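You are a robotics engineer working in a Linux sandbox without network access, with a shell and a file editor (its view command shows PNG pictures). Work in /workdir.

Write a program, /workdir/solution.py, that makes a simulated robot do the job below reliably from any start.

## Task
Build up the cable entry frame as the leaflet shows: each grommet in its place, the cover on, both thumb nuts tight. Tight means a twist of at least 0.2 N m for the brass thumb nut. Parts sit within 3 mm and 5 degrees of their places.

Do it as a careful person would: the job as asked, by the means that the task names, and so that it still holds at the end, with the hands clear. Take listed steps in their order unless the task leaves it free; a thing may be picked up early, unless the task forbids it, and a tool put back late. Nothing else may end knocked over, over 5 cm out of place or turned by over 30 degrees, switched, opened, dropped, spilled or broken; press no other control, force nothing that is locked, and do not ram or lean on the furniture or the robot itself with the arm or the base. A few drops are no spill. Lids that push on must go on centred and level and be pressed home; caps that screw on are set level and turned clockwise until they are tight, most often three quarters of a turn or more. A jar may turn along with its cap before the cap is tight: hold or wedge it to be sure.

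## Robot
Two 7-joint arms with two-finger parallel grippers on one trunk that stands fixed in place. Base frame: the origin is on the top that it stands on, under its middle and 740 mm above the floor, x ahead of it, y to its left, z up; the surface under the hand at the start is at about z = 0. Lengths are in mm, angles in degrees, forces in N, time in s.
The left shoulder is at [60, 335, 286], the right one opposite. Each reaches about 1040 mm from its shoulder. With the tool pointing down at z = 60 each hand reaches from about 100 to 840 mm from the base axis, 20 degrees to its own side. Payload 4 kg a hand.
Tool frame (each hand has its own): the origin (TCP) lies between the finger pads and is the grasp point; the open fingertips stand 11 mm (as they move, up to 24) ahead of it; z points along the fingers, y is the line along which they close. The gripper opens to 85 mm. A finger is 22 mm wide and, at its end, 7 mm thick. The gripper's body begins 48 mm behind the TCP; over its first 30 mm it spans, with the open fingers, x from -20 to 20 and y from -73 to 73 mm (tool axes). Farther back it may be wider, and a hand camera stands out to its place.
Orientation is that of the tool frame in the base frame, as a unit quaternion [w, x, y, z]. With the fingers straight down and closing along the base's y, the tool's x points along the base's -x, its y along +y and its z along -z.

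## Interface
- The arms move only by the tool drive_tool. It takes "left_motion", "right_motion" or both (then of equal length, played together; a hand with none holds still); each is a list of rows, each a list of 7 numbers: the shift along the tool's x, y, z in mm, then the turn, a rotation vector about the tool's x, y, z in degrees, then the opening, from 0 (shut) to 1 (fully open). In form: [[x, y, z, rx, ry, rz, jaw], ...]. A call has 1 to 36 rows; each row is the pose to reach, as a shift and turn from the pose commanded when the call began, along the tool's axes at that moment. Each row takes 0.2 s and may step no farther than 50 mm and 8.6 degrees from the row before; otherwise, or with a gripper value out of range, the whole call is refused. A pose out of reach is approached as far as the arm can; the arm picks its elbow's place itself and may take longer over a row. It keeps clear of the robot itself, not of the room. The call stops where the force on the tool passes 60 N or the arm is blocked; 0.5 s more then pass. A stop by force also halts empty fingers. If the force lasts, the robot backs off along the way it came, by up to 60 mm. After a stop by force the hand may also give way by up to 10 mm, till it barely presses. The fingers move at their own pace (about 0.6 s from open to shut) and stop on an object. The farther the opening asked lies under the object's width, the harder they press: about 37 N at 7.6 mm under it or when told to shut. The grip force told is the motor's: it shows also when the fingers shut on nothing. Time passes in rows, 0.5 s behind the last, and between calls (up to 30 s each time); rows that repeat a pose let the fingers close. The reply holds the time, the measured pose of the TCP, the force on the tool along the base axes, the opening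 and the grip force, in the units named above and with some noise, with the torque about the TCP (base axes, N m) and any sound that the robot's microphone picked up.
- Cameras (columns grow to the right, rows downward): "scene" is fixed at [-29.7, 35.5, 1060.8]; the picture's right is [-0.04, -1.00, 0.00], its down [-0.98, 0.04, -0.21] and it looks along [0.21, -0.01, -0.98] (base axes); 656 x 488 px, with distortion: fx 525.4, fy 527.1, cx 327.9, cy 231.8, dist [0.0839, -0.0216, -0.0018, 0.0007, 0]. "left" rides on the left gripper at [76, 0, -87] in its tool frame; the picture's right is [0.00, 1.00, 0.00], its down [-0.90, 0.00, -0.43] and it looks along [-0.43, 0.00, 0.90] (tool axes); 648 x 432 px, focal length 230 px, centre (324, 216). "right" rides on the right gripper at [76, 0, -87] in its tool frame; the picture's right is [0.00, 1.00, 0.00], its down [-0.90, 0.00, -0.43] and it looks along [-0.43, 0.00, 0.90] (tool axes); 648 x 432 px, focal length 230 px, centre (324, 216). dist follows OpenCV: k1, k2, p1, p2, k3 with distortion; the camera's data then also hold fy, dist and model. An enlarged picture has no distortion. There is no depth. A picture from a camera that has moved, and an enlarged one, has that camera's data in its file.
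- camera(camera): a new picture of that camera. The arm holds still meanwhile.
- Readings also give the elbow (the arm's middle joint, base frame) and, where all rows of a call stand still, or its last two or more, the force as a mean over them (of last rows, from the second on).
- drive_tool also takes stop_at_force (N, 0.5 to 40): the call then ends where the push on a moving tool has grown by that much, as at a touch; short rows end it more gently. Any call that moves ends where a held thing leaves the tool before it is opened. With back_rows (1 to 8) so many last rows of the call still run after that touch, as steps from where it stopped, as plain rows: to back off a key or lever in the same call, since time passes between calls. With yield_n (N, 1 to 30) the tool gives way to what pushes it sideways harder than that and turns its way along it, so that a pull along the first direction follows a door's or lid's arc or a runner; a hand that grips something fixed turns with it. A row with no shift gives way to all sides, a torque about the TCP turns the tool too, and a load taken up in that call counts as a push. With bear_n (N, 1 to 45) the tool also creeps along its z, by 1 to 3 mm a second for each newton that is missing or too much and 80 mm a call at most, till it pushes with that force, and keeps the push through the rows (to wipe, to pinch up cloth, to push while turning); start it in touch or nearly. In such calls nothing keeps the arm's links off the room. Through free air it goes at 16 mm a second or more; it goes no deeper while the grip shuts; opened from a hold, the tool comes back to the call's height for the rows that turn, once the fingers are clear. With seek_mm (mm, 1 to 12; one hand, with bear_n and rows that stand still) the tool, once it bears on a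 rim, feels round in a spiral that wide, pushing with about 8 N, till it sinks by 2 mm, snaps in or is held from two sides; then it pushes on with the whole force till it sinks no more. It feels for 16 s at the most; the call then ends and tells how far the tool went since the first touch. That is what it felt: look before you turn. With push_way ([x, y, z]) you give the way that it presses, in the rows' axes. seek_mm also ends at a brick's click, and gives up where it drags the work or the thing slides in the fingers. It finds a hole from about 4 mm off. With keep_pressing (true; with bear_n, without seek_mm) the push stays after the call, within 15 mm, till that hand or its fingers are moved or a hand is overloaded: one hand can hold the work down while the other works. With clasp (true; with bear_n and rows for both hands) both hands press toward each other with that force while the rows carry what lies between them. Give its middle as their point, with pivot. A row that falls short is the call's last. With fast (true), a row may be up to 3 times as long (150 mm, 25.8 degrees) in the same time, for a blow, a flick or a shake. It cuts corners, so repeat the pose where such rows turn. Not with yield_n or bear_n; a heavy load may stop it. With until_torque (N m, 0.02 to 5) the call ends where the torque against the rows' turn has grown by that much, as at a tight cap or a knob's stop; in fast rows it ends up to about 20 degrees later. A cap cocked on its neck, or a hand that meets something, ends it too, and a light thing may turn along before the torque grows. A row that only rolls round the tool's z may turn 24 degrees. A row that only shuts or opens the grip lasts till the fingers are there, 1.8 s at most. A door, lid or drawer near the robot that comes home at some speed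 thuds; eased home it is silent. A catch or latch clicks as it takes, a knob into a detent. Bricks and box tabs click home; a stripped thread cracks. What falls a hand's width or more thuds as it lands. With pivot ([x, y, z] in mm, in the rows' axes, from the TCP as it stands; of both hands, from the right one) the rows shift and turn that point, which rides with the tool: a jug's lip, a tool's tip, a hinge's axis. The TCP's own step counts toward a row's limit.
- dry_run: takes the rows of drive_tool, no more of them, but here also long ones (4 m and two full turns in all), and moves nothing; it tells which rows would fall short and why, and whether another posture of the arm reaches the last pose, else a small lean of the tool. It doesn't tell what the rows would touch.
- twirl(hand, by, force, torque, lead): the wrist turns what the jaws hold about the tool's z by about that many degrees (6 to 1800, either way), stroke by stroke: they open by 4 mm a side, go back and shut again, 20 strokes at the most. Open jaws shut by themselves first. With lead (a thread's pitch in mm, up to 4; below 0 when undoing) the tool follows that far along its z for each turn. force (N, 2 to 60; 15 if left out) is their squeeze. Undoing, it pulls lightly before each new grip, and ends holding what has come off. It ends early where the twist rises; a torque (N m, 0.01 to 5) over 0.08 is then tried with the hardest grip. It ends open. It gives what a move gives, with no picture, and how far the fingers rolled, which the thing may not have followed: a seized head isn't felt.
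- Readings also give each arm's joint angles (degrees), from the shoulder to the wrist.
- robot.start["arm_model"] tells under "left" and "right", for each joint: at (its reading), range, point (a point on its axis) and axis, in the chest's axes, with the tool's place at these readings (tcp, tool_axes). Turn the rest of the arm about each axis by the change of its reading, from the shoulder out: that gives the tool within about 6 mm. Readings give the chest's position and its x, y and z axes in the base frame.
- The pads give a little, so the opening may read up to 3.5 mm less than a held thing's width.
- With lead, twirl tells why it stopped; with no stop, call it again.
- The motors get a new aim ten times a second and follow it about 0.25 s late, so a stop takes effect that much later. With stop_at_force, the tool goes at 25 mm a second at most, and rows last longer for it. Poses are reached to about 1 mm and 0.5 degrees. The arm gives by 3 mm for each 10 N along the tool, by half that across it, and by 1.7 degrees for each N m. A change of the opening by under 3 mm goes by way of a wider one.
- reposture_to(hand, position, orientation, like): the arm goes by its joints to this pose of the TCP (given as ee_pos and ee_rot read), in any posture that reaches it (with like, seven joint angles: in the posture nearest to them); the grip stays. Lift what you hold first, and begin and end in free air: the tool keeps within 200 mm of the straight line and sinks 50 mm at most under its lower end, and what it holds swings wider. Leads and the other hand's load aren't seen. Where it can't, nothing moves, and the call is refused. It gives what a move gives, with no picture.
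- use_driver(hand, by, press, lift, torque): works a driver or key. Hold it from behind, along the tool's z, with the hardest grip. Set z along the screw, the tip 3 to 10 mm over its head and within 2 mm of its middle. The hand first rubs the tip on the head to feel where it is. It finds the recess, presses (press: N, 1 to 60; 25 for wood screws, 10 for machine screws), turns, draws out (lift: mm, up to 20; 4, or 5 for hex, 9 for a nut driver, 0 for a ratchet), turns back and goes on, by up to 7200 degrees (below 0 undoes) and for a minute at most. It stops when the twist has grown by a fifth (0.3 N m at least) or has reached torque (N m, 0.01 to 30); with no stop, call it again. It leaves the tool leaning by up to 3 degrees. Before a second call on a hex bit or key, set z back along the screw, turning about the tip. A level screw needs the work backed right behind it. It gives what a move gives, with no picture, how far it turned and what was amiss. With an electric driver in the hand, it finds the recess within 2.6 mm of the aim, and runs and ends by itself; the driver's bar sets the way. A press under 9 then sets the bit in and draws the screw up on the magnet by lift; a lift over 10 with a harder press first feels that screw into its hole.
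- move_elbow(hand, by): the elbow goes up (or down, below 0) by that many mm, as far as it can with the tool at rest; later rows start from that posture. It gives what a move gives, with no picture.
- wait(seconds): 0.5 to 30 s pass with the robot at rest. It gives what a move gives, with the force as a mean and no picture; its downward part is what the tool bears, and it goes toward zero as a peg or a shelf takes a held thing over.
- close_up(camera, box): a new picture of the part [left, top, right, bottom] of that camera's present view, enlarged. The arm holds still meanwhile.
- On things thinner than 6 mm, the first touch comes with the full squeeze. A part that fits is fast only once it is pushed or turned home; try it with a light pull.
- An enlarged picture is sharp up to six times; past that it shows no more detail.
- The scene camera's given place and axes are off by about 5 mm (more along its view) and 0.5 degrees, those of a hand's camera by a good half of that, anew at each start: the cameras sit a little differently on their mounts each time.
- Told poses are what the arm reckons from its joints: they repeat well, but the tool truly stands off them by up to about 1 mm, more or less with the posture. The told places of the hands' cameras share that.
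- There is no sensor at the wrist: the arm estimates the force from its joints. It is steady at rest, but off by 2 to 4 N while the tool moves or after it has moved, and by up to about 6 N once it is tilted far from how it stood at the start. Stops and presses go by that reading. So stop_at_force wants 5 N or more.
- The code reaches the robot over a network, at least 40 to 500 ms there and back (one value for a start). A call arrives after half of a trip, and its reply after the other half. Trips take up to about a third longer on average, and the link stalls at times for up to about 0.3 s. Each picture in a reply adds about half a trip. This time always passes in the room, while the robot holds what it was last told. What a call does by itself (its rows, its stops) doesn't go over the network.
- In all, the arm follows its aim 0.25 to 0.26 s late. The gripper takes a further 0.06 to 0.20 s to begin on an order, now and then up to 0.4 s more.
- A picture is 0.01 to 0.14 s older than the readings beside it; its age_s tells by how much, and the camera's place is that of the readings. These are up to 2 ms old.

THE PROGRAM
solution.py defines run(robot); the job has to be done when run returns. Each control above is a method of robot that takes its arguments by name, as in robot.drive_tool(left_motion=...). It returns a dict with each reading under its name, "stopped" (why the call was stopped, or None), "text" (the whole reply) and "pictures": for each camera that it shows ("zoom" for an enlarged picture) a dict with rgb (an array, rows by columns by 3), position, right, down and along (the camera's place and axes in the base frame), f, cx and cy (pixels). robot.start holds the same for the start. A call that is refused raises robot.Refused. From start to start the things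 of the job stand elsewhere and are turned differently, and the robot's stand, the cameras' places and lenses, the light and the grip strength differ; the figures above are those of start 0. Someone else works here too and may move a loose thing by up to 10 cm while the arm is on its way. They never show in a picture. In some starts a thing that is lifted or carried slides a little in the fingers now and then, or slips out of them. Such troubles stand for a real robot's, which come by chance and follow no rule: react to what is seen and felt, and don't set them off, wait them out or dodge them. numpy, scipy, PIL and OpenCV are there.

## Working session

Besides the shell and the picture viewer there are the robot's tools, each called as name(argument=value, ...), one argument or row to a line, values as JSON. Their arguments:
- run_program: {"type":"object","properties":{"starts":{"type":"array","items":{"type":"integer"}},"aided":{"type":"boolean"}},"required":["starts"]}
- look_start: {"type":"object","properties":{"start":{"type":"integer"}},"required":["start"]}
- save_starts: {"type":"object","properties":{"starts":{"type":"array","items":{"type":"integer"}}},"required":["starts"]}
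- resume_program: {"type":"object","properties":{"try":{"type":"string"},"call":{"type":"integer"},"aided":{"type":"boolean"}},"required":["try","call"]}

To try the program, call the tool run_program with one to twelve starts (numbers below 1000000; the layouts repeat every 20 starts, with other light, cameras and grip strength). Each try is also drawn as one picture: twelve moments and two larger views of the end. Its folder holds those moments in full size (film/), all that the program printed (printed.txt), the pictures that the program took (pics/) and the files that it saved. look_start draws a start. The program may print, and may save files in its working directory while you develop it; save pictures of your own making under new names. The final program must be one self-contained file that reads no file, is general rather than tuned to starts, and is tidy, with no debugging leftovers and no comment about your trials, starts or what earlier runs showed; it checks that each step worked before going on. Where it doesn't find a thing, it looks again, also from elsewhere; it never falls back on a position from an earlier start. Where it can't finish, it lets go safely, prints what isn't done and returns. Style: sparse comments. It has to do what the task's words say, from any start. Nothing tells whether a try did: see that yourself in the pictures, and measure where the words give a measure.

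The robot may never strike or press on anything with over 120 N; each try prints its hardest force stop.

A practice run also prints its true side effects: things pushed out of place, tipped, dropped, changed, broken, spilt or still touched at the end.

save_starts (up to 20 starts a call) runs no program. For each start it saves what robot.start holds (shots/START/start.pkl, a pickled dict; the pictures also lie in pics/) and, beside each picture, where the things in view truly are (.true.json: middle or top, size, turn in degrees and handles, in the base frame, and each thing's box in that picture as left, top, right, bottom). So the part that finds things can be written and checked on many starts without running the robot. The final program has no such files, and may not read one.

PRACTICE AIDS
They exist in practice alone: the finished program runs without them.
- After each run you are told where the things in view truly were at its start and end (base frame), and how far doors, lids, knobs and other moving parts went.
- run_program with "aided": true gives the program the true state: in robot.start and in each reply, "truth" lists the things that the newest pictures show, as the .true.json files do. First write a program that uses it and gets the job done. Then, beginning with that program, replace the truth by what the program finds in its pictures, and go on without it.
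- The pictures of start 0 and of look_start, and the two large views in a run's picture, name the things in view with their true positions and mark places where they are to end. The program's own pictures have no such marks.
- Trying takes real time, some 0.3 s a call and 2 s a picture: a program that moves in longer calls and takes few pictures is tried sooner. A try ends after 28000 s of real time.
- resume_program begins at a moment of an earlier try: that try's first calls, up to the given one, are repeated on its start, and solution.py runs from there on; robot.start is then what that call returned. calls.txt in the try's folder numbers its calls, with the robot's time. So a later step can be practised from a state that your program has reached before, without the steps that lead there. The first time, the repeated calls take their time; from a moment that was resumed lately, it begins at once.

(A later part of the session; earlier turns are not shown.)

```bash
cd /workdir; R=$(ls -d runs/*|tail -1); cat $R/printed.txt | sed 's/ q \[[^]]*\]//; s/ left t / t /' | cut -c1-220 | grep -v '^right_\|^chest\|^left_' 
```

```text
mount 0.8857431926959847
hover t 15.1 p [400.5 114.3  78.5] err [0.5 0.3 0. ] yaw 146.2 [ 0.11  0.03 -0.  ] F [ 1.  -0.3  1.3] T [0.   0.05 0.01] open 33.6 grip 0.1  
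part [400.02 114.15  11.73] -33.952090709908234 0.9801293692831597
down t 18.2 p [400.1 114.3  33.7] err [ 0.08  0.15 -0.03] yaw 146.2 [ 0.14 -0.08 -0.  ] F [ 0.9 -0.7  2.5] T [0.07 0.19 0.16] open 33.6 grip 0.1  
shut t 20.0 p [400.1 114.3  33.7] err [ 0.08  0.15 -0.03] yaw 146.2 [ 0.14 -0.08 -0.  ] F [ 0.7 -0.9  2.5] T [0.08 0.18 0.16] open 19.9 grip 18.0  
up t 21.2 p [400.4 114.5  74.1] err [0.38 0.35 0.37] yaw 146.2 [ 0.14 -0.08 -0.  ] F [-0.4 -1.2  0.4] T [ 0.08 -0.05 -0.06] open 19.9 grip 17.4  
black_up held [-0.03 -0.02 21.68] was [ 0.04  0.11 21.97] [-0.03 -0.06 -0.01] 0.9880339822350265
above t 25.1 p [309.9 142.4 125.5] err [-0.15  0.44  0.32] yaw 90.2 [-0.16  0.   -0.  ] F [0.7 0.  0.2] T [-0.11  0.16  0.03] open 19.9 grip 18.4  
black_above held [-0.3   0.01 22.23] was [-0.03 -0.02 21.68] [-0.04  0.18 -0.07] 0.9613436893478275
frame [310.12  89.73   0.19] -90.03344073886983 0.9538408444682526
aligned t 26.6 p [309.9 141.3 125.4] err [-0.25 -0.12 -0.53] yaw 90.2 [ 0. -0.  0.] F [0.6 0.2 0.9] T [-0.07  0.18 -0.04] open 19.9 grip 17.7  
z 44.2 rel 44.17 t 28.2 p [310.4 141.  110.1] err [ 0.25 -0.42 -0.08] yaw 90.2 [-0.16  0.   -0.  ] F [-0.1 -0.1  1.7] T [ 0.02 -0.02  0.09] open 19.9 grip 18.0  
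z 28.5 rel 28.47 t 29.9 p [309.8 141.3  94.4] err [-0.35 -0.12 -0.03] yaw 90.2 [-0.16  0.   -0.  ] F [ 0.8 -1.3  2.2] T [0.29 0.08 0.05] open 19.9 grip 17.8  
z 12.8 rel 12.27 t 31.7 p [310.1 141.5  78.2] err [-0.05  0.08 -0.48] yaw 90.2 [ 0. -0.  0.] F [ 0.8 -1.1  1.1] T [0.17 0.11 0.03] open 19.9 grip 17.9  
z -3.0 rel -0.33 t 33.3 p [310.7 141.4  65.6] err [0. 0. 0.] yaw 90.2 [ 0. -0.  0.] F [-0.9  1.1 10.4] T [-0.02  0.09  0.1 ] open 19.9 grip 18.3  
ce: [0.2, -0.8, 0.1]
left joints allow a turn about the tool's z of: [190.0, -300.0]

open t 35.4 p [310.5 141.5  65.6] err [-0.2  0.1  0. ] yaw 90.2 [ 0. -0.  0.] F [ 0.8 -0.1  1.4] T [-0.04  0.14  0.01] open 28.0 grip 0.0  
away t 36.8 p [309.5 141.5 142.8] err [0. 0. 0.] yaw 89.7 [ 0.08  0.08 -0.  ] F [ 0.6 -0.7  0.2] T [0.03 0.1  0.11] open 28.0 grip 0.1  
seated [0.05 0.33 0.18] 0.9539624574211746
hover t 40.1 p [416.6  -5.4  78.8] err [0.6 0.6 0.3] yaw 65.3 [ 0.16  0.03 -0.  ] F [0.3 0.8 0.6] T [-0.1   0.11  0.08] open 33.9 grip 0.1  
part [416.3   -6.4   11.96] -114.87376807481216 0.8930917962770779
down t 43.1 p [417.5  -6.   34.5] err [1.2  0.4  0.54] yaw 65.3 [ 0.16  0.03 -0.  ] F [ 1.3 -1.1  0. ] T [ 0.21  0.13 -0.03] open 33.9 grip 0.1  
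shut t 45.0 p [417.5  -5.9  34.5] err [1.2  0.5  0.54] yaw 65.3 [ 0.16  0.03 -0.  ] F [ 2.  -1.3  0.1] T [ 0.3   0.29 -0.08] open 19.9 grip 18.0  
up t 46.2 p [417.1  -6.2  74.5] err [0.8  0.2  0.54] yaw 65.3 [ 0.16  0.03 -0.  ] F [ 0.3 -0.2  0.4] T [0.12 0.07 0.09] open 19.9 grip 18.3  
grey_up held [ 1.11  0.12 21.68] was [ 0.95  0.82 22.54] [ 0.38 -0.22 -0.56] 0.5565912668727245
above t 49.3 p [310.9 116.8 125.9] err [ 0.45 -0.13  0.54] yaw 89.6 [ 0.   -0.16  0.  ] F [ 0.8 -0.3  0.8] T [-0.06  0.11 -0.09] open 19.9 grip 18.0  
grey_above held [ 1.47  0.08 22.12] was [ 1.11  0.12 21.68] [0.25 0.35 0.01] 0.5987469101731867
frame [310.09  89.78   0.34] -90.03490904641546 0.9360435946914007
aligned t 50.7 p [310.9 116.8 125.9] err [ 0.7  -0.44 -0.07] yaw 89.6 [ 0.08 -0.08  0.  ] F [1.  0.  0.6] T [-0.06  0.13 -0.09] open 19.9 grip 17.9  
z 44.2 rel 45.03 t 52.4 p [310.4 116.5 111. ] err [ 0.2  -0.74  0.78] yaw 89.7 [-0.    0.16 -0.  ] F [ 1.1 -3.5  2.9] T [ 0.03 -0.02  0.13] open 19.9 grip 18.3  
z 28.5 rel 28.93 t 54.1 p [310.6 116.6  94.9] err [ 0.4  -0.64  0.43] yaw 89.7 [-0.    0.16 -0.  ] F [ 0.6 -2.9  1.8] T [-0.04  0.06  0.1 ] open 19.9 grip 18.1  
z 12.8 rel 13.33 t 55.7 p [310.8 116.4  79.3] err [ 0.6  -0.84  0.58] yaw 89.7 [0.08 0.24 0.  ] F [ 0.9 -4.   1.7] T [-0.13  0.11 -0.02] open 19.9 grip 18.3  
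z -3.0 rel 2.83 t 57.2 p [310.6 116.5  68.8] err [0. 0. 0.] yaw 89.5 [-0.    0.32  0.  ] F [ 0.4 -0.9  1.8] T [0.   0.07 0.19] open 19.9 grip 17.7 stopped in row 2 (left hand): the force on the tool changed by as much as
001, 0.707, 0.707, 0.001]
left joints allow a turn about the tool's z of: [200.0, -300.0]

open t 59.1 p [310.6 116.5  68.8] err [0. 0. 0.] yaw 89.5 [-0.    0.32  0.  ] F [ 1.  -0.4  1.1] T [0.03 0.12 0.19] open 28.0 grip 0.1  
away t 60.5 p [310.5 117.  146.1] err [ 0.3  -0.24  0.13] yaw 89.5 [ 0.08 -0.08 -0.  ] F [ 0.3 -0.8  1. ] T [ 0.12 -0.01 -0.01] open 28.0 grip 0.0  
seated [0.25 0.47 0.75] 0.8356636827783596
hover t 64.2 p [437.8 370.5  79. ] err [-0.2 -0.5  0.5] yaw 68.8 [ 0.03 -0.16 -0.  ] F [0.3 0.2 1.2] T [-0.02  0.12 -0.01] open 33.9 grip 0.0  
part [438.44 370.38  11.88] -111.57355053267514 0.8973113256811175
down t 67.2 p [438.2 370.7  34.6] err [-0.24  0.32  0.72] yaw 68.2 [ 0.09 -0.06 -0.  ] F [ 0.  -0.8  1.8] T [0.09 0.09 0.11] open 33.9 grip 0.0  
shut t 69.2 p [438.2 370.7  34.7] err [-0.24  0.32  0.82] yaw 68.2 [ 0.09 -0.06 -0.  ] F [-0.3 -1.   1.9] T [0.14 0.01 0.07] open 19.9 grip 17.6  
up t 70.4 p [438.5 370.4  74.3] err [0.06 0.02 0.42] yaw 68.2 [ 0.03 -0.16 -0.  ] F [ 0.9 -1.1  1.5] T [ 0.08  0.27 -0.08] open 19.9 grip 18.4  
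blue_up held [ 0.2  -0.01 22.56] was [ 0.24 -0.37 22.82] [-0.15  0.27  0.63] 0.982726466977638
above t 73.9 p [309.9 141.8 126.3] err [-0.18 -0.05 -0.11] yaw 90.4 [0. 0. 0.] F [ 0.3 -0.7  1.4] T [ 0.14  0.13 -0.01] open 19.9 grip 17.7  
blue_above held [ 0.2  -0.   22.69] was [ 0.2  -0.01 22.56] [-0.    0.32 -0.01] 0.9782023530014156
frame [310.33  89.41   0.36] -90.06592714340708 0.6003880968138642
aligned t 75.4 p [310.6 142.1 126.3] err [ 0.23  0.52 -0.27] yaw 90.5 [ 0. -0.  0.] F [ 0.  -0.7  0.8] T [ 0.09 -0.07  0.03] open 19.9 grip 18.2  
z 27.0 rel 27.23 t 76.8 p [310.5 141.4 116.8] err [ 0.13 -0.18  0.23] yaw 90.5 [ 0. -0.  0.] F [ 0.6 -0.4  1.1] T [0.08 0.09 0.02] open 19.9 grip 17.7  
z 17.0 rel 16.83 t 78.3 p [310.4 141.3 106.4] err [ 0.03 -0.28 -0.17] yaw 90.4 [0. 0. 0.] F [ 1.2 -0.7  1.4] T [0.07 0.2  0.  ] open 19.9 grip 17.4  
z 7.0 rel 7.03 t 79.7 p [310.4 141.4  96.6] err [ 0.03 -0.18  0.03] yaw 90.5 [ 0. -0.  0.] F [ 0.2 -0.8  2.6] T [0.04 0.01 0.05] open 19.9 grip 18.1  
z -3.0 rel -0.07 t 81.0 p [310.7 141.2  89.5] err [0. 0. 0.] yaw 90.4 [-0.   -0.16  0.  ] F [0.7 0.2 2. ] T [0.07 0.14 0.01] open 19.9 grip 18.3 stopped in row 2 (left hand): the force on the tool changed by as much as w
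001, 0.707, 0.707, 0.001]
left joints allow a turn about the tool's z of: [200.0, -300.0]

open t 82.6 p [310.7 141.2  89.4] err [ 0.   0.  -0.1] yaw 90.4 [-0.   -0.16  0.  ] F [ 1.  -0.5  1.6] T [0.1  0.15 0.02] open 28.0 grip 0.2  
away t 84.1 p [310.4 142.1 169.4] err [ 0.03  0.52 -0.17] yaw 90.5 [ 0. -0.  0.] F [ 0.2 -0.6  2. ] T [ 0.05  0.18 -0.06] open 28.0 grip 0.1  
seated [0.55 0.4  0.72] 0.9561490562721254
hover t 88.5 p [569.5 321.1  72.2] err [-0.5  0.1 -0.3] yaw 163.0 [ 0.1   0.13 -0.  ] F [ 0.6 -1.1  1. ] T [ 0.12  0.11 -0.08] open 33.9 grip 0.0  
part [569.88 321.33   6.65] 163.0950392232608 0.9461545436529175
down t 91.6 p [569.8 320.9  27. ] err [-0.08 -0.43 -0.65] yaw 163.0 [ 0.1   0.13 -0.  ] F [ 0.9 -1.   1.6] T [0.08 0.12 0.04] open 33.9 grip 0.1  
shut t 93.6 p [569.9 320.9  27.2] err [ 0.02 -0.43 -0.45] yaw 163.0 [-0.02  0.11 -0.  ] F [0.9 0.  1.7] T [0.   0.1  0.01] open 19.9 grip 17.9  
up t 94.8 p [569.8 321.3  67.7] err [-0.08 -0.03  0.05] yaw 163.0 [-0.02  0.11 -0.  ] F [ 1.2 -1.1  0.5] T [ 0.19  0.25 -0.02] open 19.9 grip 18.2  
cover_up held [-0.3   0.05 20.61] was [-0.18 -0.4  20.55] [0.25 0.4  0.06] 0.990103419434536
above t 99.1 p [322.1  85.8 158.7] err [0. 0. 0.] yaw 90.9 [-5.74  1.42 -0.  ] F [11.9  5.3 39.7] T [ 0.1  -2.27  0.62] open 32.5 grip 36.4  
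cover_above held [-0.08 -0.39 20.62] was [-0.3   0.05 20.61] [-0.01  0.06  0.56] 0.24770703803400107
frame [309.96  89.45   0.43] -90.03061255463393 0.6529613614797732
aligned t 100.3 p [325.1  86.6 160.2] err [0. 0. 0.] yaw 92.2 [-7.43  1.6   0.  ] F [7.3 1.5 1.1] T [ 0.5  -0.94  0.66] open 29.0 grip 36.2 stopped in row 2 (left hand): the force on the tool passed its limit at 69 N (th
z 21.8 rel 54.45 t 101.6 p [326.   86.4 160.5] err [0. 0. 0.] yaw 93.1 [-8.14  1.92 -0.  ] F [5.  0.3 0.8] T [ 0.25 -0.7   0.41] open 28.3 grip 37.0 stopped in row 1 (left hand): the force on the tool changed by as much 
[0.001, 0.707, 0.707, 0.001]
left joints allow a turn about the tool's z of: [210.0, -290.0]

open t 103.5 p [326.1  86.1 160.6] err [ 0.1 -0.3  0.1] yaw 93.2 [-8.15  1.61 -0.  ] F [ 0.8 -0.9  0.3] T [-0.01  0.1  -0.03] open 30.1 grip 0.1  
away t 104.9 p [309.   89.7 185.6] err [0. 0. 0.] yaw 89.7 [ 0.97  0.16 -0.  ] F [-0.1 -0.8  1.3] T [ 0.16 -0.06  0.01] open 30.4 grip 0.0  
hover t 107.8 p [401.7  47.3  73.3] err [-1.3  0.3 -0.2] yaw 90.2 [-0.   -0.16 -0.  ] F [-0.7 -1.6  1.5] T [ 0.01  0.04 -0.04] open 39.2 grip 0.1  
part [403.23  47.64   7.51] 8.370146382284365e-08 0.09466612620132694
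down t 109.3 p [402.2  47.7  66.7] err [0. 0. 0.] yaw 90.3 [-0.08 -0.24 -0.  ] F [ 0.2 -0.8  1.3] T [0.11 0.   0.03] open 39.2 grip 0.0 stopped in row 1 (left hand): the force on the tool changed by as much as was asked;
shut t 111.2 p [402.1  47.6  66.8] err [-0.1 -0.1  0.1] yaw 90.3 [-0.   -0.16 -0.  ] F [ 0.  -1.1  1.5] T [0.1  0.04 0.  ] open 19.9 grip 0.1  
up t 112.4 p [403.7  47.6  68.1] err [ 0.47 -0.04 -0.41] yaw 89.8 [-0.    0.32 -0.  ] F [0.4 0.  2.1] T [-0.15  0.18  0.03] open 19.9 grip 0.2  
nut_up held [ 0.13 -0.83 59.29] was [ 0.13 -1.13 59.29] [-0.12 -0.09 -0.01] 0.06205470954144847
above t 115.4 p [309.3 164.9 196.4] err [0.14 0.37 0.34] yaw 89.7 [0.08 0.24 0.  ] F [ 0.4 -0.5  2.9] T [-0.01  0.21 -0.06] open 20.3 grip 0.0  
nut_above held [ 0.46 -0.79 59.45] was [ 0.13 -0.83 59.29] [ 0.   -0.02  0.01] 0.06263662072536058
frame [310.09  89.46   0.44] -90.04274034489269 0.542775526149859
aligned t 116.9 p [310.9 164.8 196.5] err [0.75 0.39 0.28] yaw 89.7 [0.08 0.24 0.  ] F [ 1.1 -0.1  0.4] T [-0.06  0.15 -0.01] open 19.9 grip 0.0  
z 20.5 rel 21.08 t 118.3 p [311.1 164.7 187.3] err [0.95 0.29 0.58] yaw 89.7 [0.08 0.24 0.  ] F [ 1.  -0.9  2.1] T [0.   0.06 0.07] open 20.3 grip 0.1  
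z 11.0 rel 11.18 t 119.7 p [310.5 164.8 177.4] err [0.35 0.39 0.18] yaw 89.7 [0.08 0.24 0.  ] F [ 1.3 -0.2  1.2] T [-0.02  0.11  0.07] open 19.9 grip 0.1  
z 1.5 rel 1.58 t 121.2 p [310.7 164.8 167.8] err [0.55 0.39 0.08] yaw 89.7 [0.08 0.24 0.  ] F [1.  0.1 1.7] T [0.01 0.09 0.05] open 19.9 grip 0.1  
z -8.0 rel -7.52 t 122.6 p [311.  164.6 158.7] err [0.85 0.19 0.48] yaw 89.7 [0.08 0.24 0.  ] F [0.5 0.2 2.5] T [-0.04  0.02  0.07] open 19.9 grip 0.0  
CALLS END
twirl t 125.3 p [311.  164.6 158.7] err [0. 0. 0.] yaw 89.7 [0.08 0.24 0.  ] F [ 0.2 -0.3  1.1] T [ 0.05 -0.05  0.03] open 0.0 grip 27.8 the jaws are shut, and hold nothing 
time_s: 125.3
stops so far: 1, the hardest at 69 N
fingers rolled: 0.0
strokes: 0
stopped: the jaws are shut, and hold nothing ['stopped', 'text', 'time_s', 'left_ee_pos', 'left_ee_rot', 'left_force', 'left_mean force', 'left_torque', 'left_opening', 'left_grasp_force', 'left_joint angles', 'left_elbo
twirl t 127.6 p [311.  164.6 158.7] err [0. 0. 0.] yaw 89.7 [0.08 0.24 0.  ] F [ 0.6 -0.6  1.5] T [ 0.1  -0.07 -0.01] open 0.0 grip 27.8 the jaws are shut, and hold nothing 
time_s: 127.6
stops so far: 1, the hardest at 69 N
fingers rolled: 0.0
strokes: 0
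stopped: the jaws are shut, and hold nothing ['stopped', 'text', 'time_s', 'left_ee_pos', 'left_ee_rot', 'left_force', 'left_mean force', 'left_torque', 'left_opening', 'left_grasp_force', 'left_joint angles', 'left_elbo
twirl t 130.0 p [311.  164.6 158.7] err [0. 0. 0.] yaw 89.7 [0.08 0.24 0.  ] F [ 0.8 -0.2  1.4] T [ 0.01  0.01 -0.03] open 0.0 grip 27.8 the jaws are shut, and hold nothing 
time_s: 130.0
stops so far: 1, the hardest at 69 N
fingers rolled: 0.0
strokes: 0
stopped: the jaws are shut, and hold nothing ['stopped', 'text', 'time_s', 'left_ee_pos', 'left_ee_rot', 'left_force', 'left_mean force', 'left_torque', 'left_opening', 'left_grasp_force', 'left_joint angles', 'left_elbo
```

```bash
cd /workdir && ls -la . src dev runs tmp | head -120 && cat src/00_head.py src/10_geom.py src/20_parts.py
```

```text
.:
total 64
drwxr-xr-x  9 agent agent  4096 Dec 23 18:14 .
drwxr-xr-x 22 root  root   4096 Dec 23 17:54 ..
drwxr-xr-x  2 agent agent  4096 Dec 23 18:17 dev
drwxr-xr-x  2 agent agent  4096 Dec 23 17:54 pics
drwxr-xr-x  7 agent agent  4096 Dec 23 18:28 runs
drwxr-xr-x 22 agent agent  4096 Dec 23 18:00 shots
-rw-r--r--  1 agent agent 27713 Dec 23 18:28 solution.py
drwxr-xr-x  2 agent agent  4096 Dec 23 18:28 src
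drwxr-xr-x  3 agent agent  4096 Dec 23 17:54 start0
drwxr-xr-x  2 agent agent  4096 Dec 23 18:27 tmp

dev:
total 36
drwxr-xr-x 2 agent agent 4096 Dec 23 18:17 .
drwxr-xr-x 9 agent agent 4096 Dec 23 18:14 ..
-rw-r--r-- 1 agent agent 2864 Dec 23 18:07 base0.py
-rw-r--r-- 1 agent agent  652 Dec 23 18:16 dbg.py
-rw-r--r-- 1 agent agent 4458 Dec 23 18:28 exp.py
-rw-r--r-- 1 agent agent 2869 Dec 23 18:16 lib.py
-rw-r--r-- 1 agent agent 1060 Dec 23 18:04 mont.py
-rw-r--r-- 1 agent agent  640 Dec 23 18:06 tri.py

runs:
total 28
drwxr-xr-x 7 agent agent 4096 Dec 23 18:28 .
drwxr-xr-x 9 agent agent 4096 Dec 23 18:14 ..
drwxr-xr-x 4 agent agent 4096 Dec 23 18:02 002_start0
drwxr-xr-x 4 agent agent 4096 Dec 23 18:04 003_start0
drwxr-xr-x 4 agent agent 4096 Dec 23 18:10 004_start0
drwxr-xr-x 4 agent agent 4096 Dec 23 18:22 005_start0
drwxr-xr-x 4 agent agent 4096 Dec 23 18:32 006_start0

src:
total 44
drwxr-xr-x 2 agent agent 4096 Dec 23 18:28 .
drwxr-xr-x 9 agent agent 4096 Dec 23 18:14 ..
-rw-r--r-- 1 agent agent  337 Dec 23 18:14 00_head.py
-rw-r--r-- 1 agent agent 4830 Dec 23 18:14 10_geom.py
-rw-r--r-- 1 agent agent 3345 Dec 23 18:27 20_parts.py
-rw-r--r-- 1 agent agent 8845 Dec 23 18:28 30_fit.py
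-rw-r--r-- 1 agent agent 5246 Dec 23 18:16 40_arm.py

tmp:
total 18536
drwxr-xr-x 2 agent agent    4096 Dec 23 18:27 .
drwxr-xr-x 9 agent agent    4096 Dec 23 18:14 ..
-rw-r--r-- 1 agent agent 2275847 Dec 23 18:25 a.png
-rw-r--r-- 1 agent agent 3105295 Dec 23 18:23 aleft.png
-rw-r--r-- 1 agent agent 1649886 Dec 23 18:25 b.png
-rw-r--r-- 1 agent agent 2310517 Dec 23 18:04 c.png
-rw-r--r-- 1 agent agent    1564 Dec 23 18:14 f1.py
-rw-r--r-- 1 agent agent     766 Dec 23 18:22 f2.py
-rw-r--r-- 1 agent agent    3673 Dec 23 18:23 f3.py
-rw-r--r-- 1 agent agent    2460 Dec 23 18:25 f4.py
-rw-r--r-- 1 agent agent     386 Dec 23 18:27 f5.py
-rw-r--r-- 1 agent agent    1378 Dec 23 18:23 l.txt
-rw-r--r-- 1 agent agent 2908634 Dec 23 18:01 m0.png
-rw-r--r-- 1 agent agent 2709871 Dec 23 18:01 m1.png
-rw-r--r-- 1 agent agent 3007094 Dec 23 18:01 m2.png
-rw-r--r-- 1 agent agent  953925 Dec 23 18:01 m3.png
-rw-r--r-- 1 agent agent    1180 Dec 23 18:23 r.txt
-rw-r--r-- 1 agent agent     815 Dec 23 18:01 truth.py
"""Builds up the cable entry frame as its leaflet shows.

Lengths are in mm, angles in degrees; a pose is a 4 x 4 matrix in the base frame.
"""
import itertools
from dataclasses import dataclass, field
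from functools import lru_cache

import cv2
import numpy as np
from scipy import ndimage
from scipy.spatial.transform import Rotation


# ---------------------------------------------------------------- poses and shapes

def pose(shift=(0, 0, 0), turn=(0, 0, 0)):
    T = np.eye(4)
    T[:3, :3] = Rotation.from_rotvec(np.asarray(turn, float), degrees=True).as_matrix()
    T[:3, 3] = shift
    return T


def at(x=0.0, y=0.0, z=0.0, yaw=0.0):
    return pose((x, y, z), (0, 0, yaw))


def inv(T):
    return np.linalg.inv(T)


def apply(T, points):
    return np.asarray(points, float) @ T[:3, :3].T + T[:3, 3]


def turn_of(T):
    return Rotation.from_matrix(T[:3, :3]).as_rotvec(degrees=True)


def yaw_of(T):
    return np.degrees(np.arctan2(T[1, 0], T[0, 0]))


def tilt_of(T):
    return np.degrees(np.arccos(min(1.0, abs(T[2, 2]))))


def norm(v):
    return np.linalg.norm(v, axis=-1)


def unit(v):
    return v / np.maximum(norm(v), 1e-9)[..., None]


def wrap(angle, period=360.0):
    return (angle + period / 2) % period - period / 2


class Solid:
    """A convex body through level rings of corners, lowest ring first."""

    def __init__(self, rings):
        v = np.asarray(rings, float)
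        nxt = np.roll(v, -1, axis=1)
        sides = unit(np.cross(nxt[:-1] - v[:-1] + nxt[1:] - v[1:], v[1:] - v[:-1]))
        cap = np.tile([0.0, 0.0, 1.0], (1, v.shape[1], 1))
        below, above = np.concatenate([-cap, sides]), np.concatenate([sides, cap])
        level = np.stack([v, nxt, below, above], axis=2)
        upright = np.stack([v[:-1], v[1:], sides, np.roll(sides, 1, axis=1)], axis=2)
        self.edges = np.concatenate([level.reshape(-1, 4, 3), upright.reshape(-1, 4, 3)])
        self.corners = v.reshape(-1, 3)
        self.normals = np.concatenate([sides.reshape(-1, 3), [[0, 0, -1], [0, 0, 1]]])
        self.offsets = (self.corners @ self.normals.T).max(axis=0)

    def distance(self, points):
        return (points @ self.normals.T - self.offsets).max(axis=-1)

    def blocks(self, eye, points, skin):
        start = self.normals @ eye - self.offsets + skin
        rate = (points - eye) @ self.normals.T
        t = -start / np.where(np.abs(rate) < 1e-9, 1e-9, rate)
        enter = np.where(rate <= -1e-9, t, 0).max(axis=1)
        leave = np.where(rate > -1e-9, t, 1).min(axis=1)
        return np.maximum(enter, 0) < np.minimum(leave, 1)


def loft(*levels):
    """Levels are (z, x0, x1, y0, y1)."""
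    rings = []
    for z, *span in sorted(levels):
        (x0, x1), (y0, y1) = sorted(span[:2]), sorted(span[2:])
        rings.append([(x0, y0, z), (x1, y0, z), (x1, y1, z), (x0, y1, z)])
    return Solid(rings)


def box(x0, x1, y0, y1, z0, z1):
    return loft((z0, x0, x1, y0, y1), (z1, x0, x1, y0, y1))


def lathe(x, *levels, sides=24):
    """Levels are (z, radius)."""
    a = np.arange(sides) * 2 * np.pi / sides
    return Solid([np.c_[x + r * np.cos(a), r * np.sin(a), np.full(sides, z)] for z, r in levels])


class Shape:
    """Convex solids with points along their edges; marks are drawn lines (ends, face normal)."""

    def __init__(self, solids, marks=(), step=1.5, plain=()):
        self.solids = list(solids) + list(plain)
        self.corners = np.concatenate([s.corners for s in self.solids])
        drawn = np.reshape([(a, b, n, n) for a, b, n in marks], (-1, 4, 3))
        self.edges = np.concatenate([s.edges for s in solids] + [drawn])
        counts = np.maximum(1, np.round(norm(self.edges[:, 1] - self.edges[:, 0]) / step)).astype(int)
        self.index = np.repeat(np.arange(len(counts)), counts)
        self.share = np.concatenate([(np.arange(n) + 0.5) / n for n in counts])
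        a, b, n1, n2 = self.edges[self.index].transpose(1, 0, 2)
        self.points, self.tangents, self.faces = a + (b - a) * self.share[:, None], unit(b - a), (n1, n2)
        self.drawn = self.index >= len(counts) - len(drawn)
        self.crease = ((n1 * n2).sum(axis=1) < 0.88) | self.drawn
        beside = [self.distance(self.points + 0.1 * d) < 0 for d in (n1 - n2, n2 - n1, n1 + n2)]
        self.real = self.drawn | ~(beside[0] | beside[1]) | (beside[2] & (beside[0] != beside[1]))

    def distance(self, points):
        return np.min([s.distance(points) for s in self.solids], axis=0)

    def hides(self, eye, points, skin=0.05):
        return np.any([s.blocks(eye, points, skin) for s in self.solids], axis=0)

    def seen_from(self, eye):
        front = [((eye - self.points) * n).sum(axis=1) > 0 for n in self.faces]
        i = np.flatnonzero(self.real & ((front[0] != front[1]) | (front[0] & self.crease)))
        return i[~self.hides(eye, self.points[i])]


def circle(centre, radius, axis, sides=16):
    axis = np.asarray(axis, float)
    u = np.roll(np.abs(axis), 1)
    a = np.arange(sides + 1) * 2 * np.pi / sides
    p = np.asarray(centre) + radius * (np.outer(np.cos(a), u) + np.outer(np.sin(a), np.cross(axis, u)))
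    return [(p[k], p[k + 1], axis) for k in range(sides)]


# ---------------------------------------------------------------- what the things look like

PITCH, ROW, FLOOR, POST_TOP, STUD_X, STUD_TOP = 26.0, 23.0, 32.0, 78.5, 75.0, 98.8


def frame_shape():
    """The frame in its fixture: x along it, the orange mark at -x on the -y face."""
    def rib(x0, x1, cut0, cut1):
        return loft((FLOOR, x0, x1, -4, 4), (POST_TOP - 3, x0, x1, -4, 4),
                    (POST_TOP, x0 + cut0, x1 - cut1, -2.2, 2.2))

    solids = [box(-85, 85, -10, 10, 20, FLOOR), rib(-65.5, -63, 0, 1.25), rib(63, 65.5, 1.25, 0)]
    solids += [rib(k * PITCH - 2, k * PITCH + 2, 1.25, 1.25) for k in (-1.5, -0.5, 0.5, 1.5)]
    fixture = [box(-114, 114, -34, 34, 0, 7), box(-85, 85, -9.9, 9.9, 7, 20)]
    for s in (-1, 1):
        solids.append(box(s * 65.5, s * 85, -10, 10, FLOOR, POST_TOP))
        solids.append(lathe(s * STUD_X, (POST_TOP, 2.9), (STUD_TOP - 1, 2.9), (STUD_TOP, 2.1), sides=16))
        fixture.append(box(s * 85.1, s * 100, -15, 15, 7, 31))
    return Shape(solids, plain=fixture)


def grommet_shape():
    def block(x, y0, y1, cut):
        return loft(*[(z, -x + 1.2 * k, x - 1.2 * k, y0 + cut * k, y1 - cut * k)
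                      for z, k in ((-11.5, 1), (-10.3, 0), (10.3, 0), (11.5, 1))])

    return Shape([block(12.55, 4.4, 10, 1.2), block(12.55, -10, -4.4, 1.2), block(10.7, -7, 7, 0)], step=1.0)


FRAME = frame_shape()
GROMMET = grommet_shape()
COVER = Shape([box(-85, 85, -10, 10, -6.5, 6.5)],
              [m for x in (-STUD_X, STUD_X) for s in (-1, 1) for m in circle((x, 0, s * 6.5), 3.5, (0, 0, s))])
NUT = Shape([lathe(0, (-2.5, 12.5), (7.5, 12.5), sides=36), lathe(0, (-7.5, 8.25), (-2.5, 8.25))],
            [m for s in (-1, 1) for m in circle((0, 0, s * 7.5), 3.25, (0, 0, s))], step=1.0)


def tip_depth(opening):
    """How far the fingertips stand ahead of the TCP."""
    return np.sqrt(57.2 ** 2 - (opening / 2 - 5.45) ** 2) - 32.85


def pad_solids(opening):
    tip = tip_depth(opening)
    levels = [(tip - 37.35, 10.9)] + [(tip - 4.9 + 4.9 * np.sin(a), 6 + 4.9 * np.cos(a))
                                      for a in np.linspace(0, np.pi / 2, 5)]
    return [loft(*[(z, -x, x, s * (opening / 2 + 0.1), s * (opening / 2 + 6.7)) for z, x in levels])
            for s in (-1, 1)]


def pads_shape(opening):
    tip, y = tip_depth(opening), opening / 2 + 1.6
    seams = [((10.9, s * y, tip - 37.35), (10.9, s * y, tip - 4.9), (1, 0, 0)) for s in (-1, 1)]
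    backs = [box(-7.5, 7.5, s * (y + 5.2), s * (y + 12), tip - 45, tip - 7) for s in (-1, 1)]
    return Shape(pad_solids(opening), seams, step=1.0, plain=backs)


@lru_cache(None)
def hand_shape(opening):
    tip, y = tip_depth(opening), opening / 2
    solids = pad_solids(opening)
    for s in (-1, 1):
        solids.append(box(-8, 8, s * (y + 6), s * (y + 14), tip - 40, tip - 7))
        solids.append(loft((tip - 37.5, -13, 13, s * (y + 1), s * (y + 16)),
                           (tip - 49, -17, 17, s * (y + 0.5), s * (y + 35)), (-90, -20, 20, s * 5, s * 72)))
    solids += [box(-20, 20, -25, 25, -90, -50), lathe(0, (-200, 39), (-85, 39), sides=12),
               lathe(0, (-360, 52), (-200, 48), sides=12), box(-56, -30, -22, 22, -126, -82),
               box(38, 82, -50, 50, -185, -140)]
    return Shape(solids, step=6.0)


LENS = Shape([box(38, 100, -20, 20, -130, -82)], step=6.0)
```

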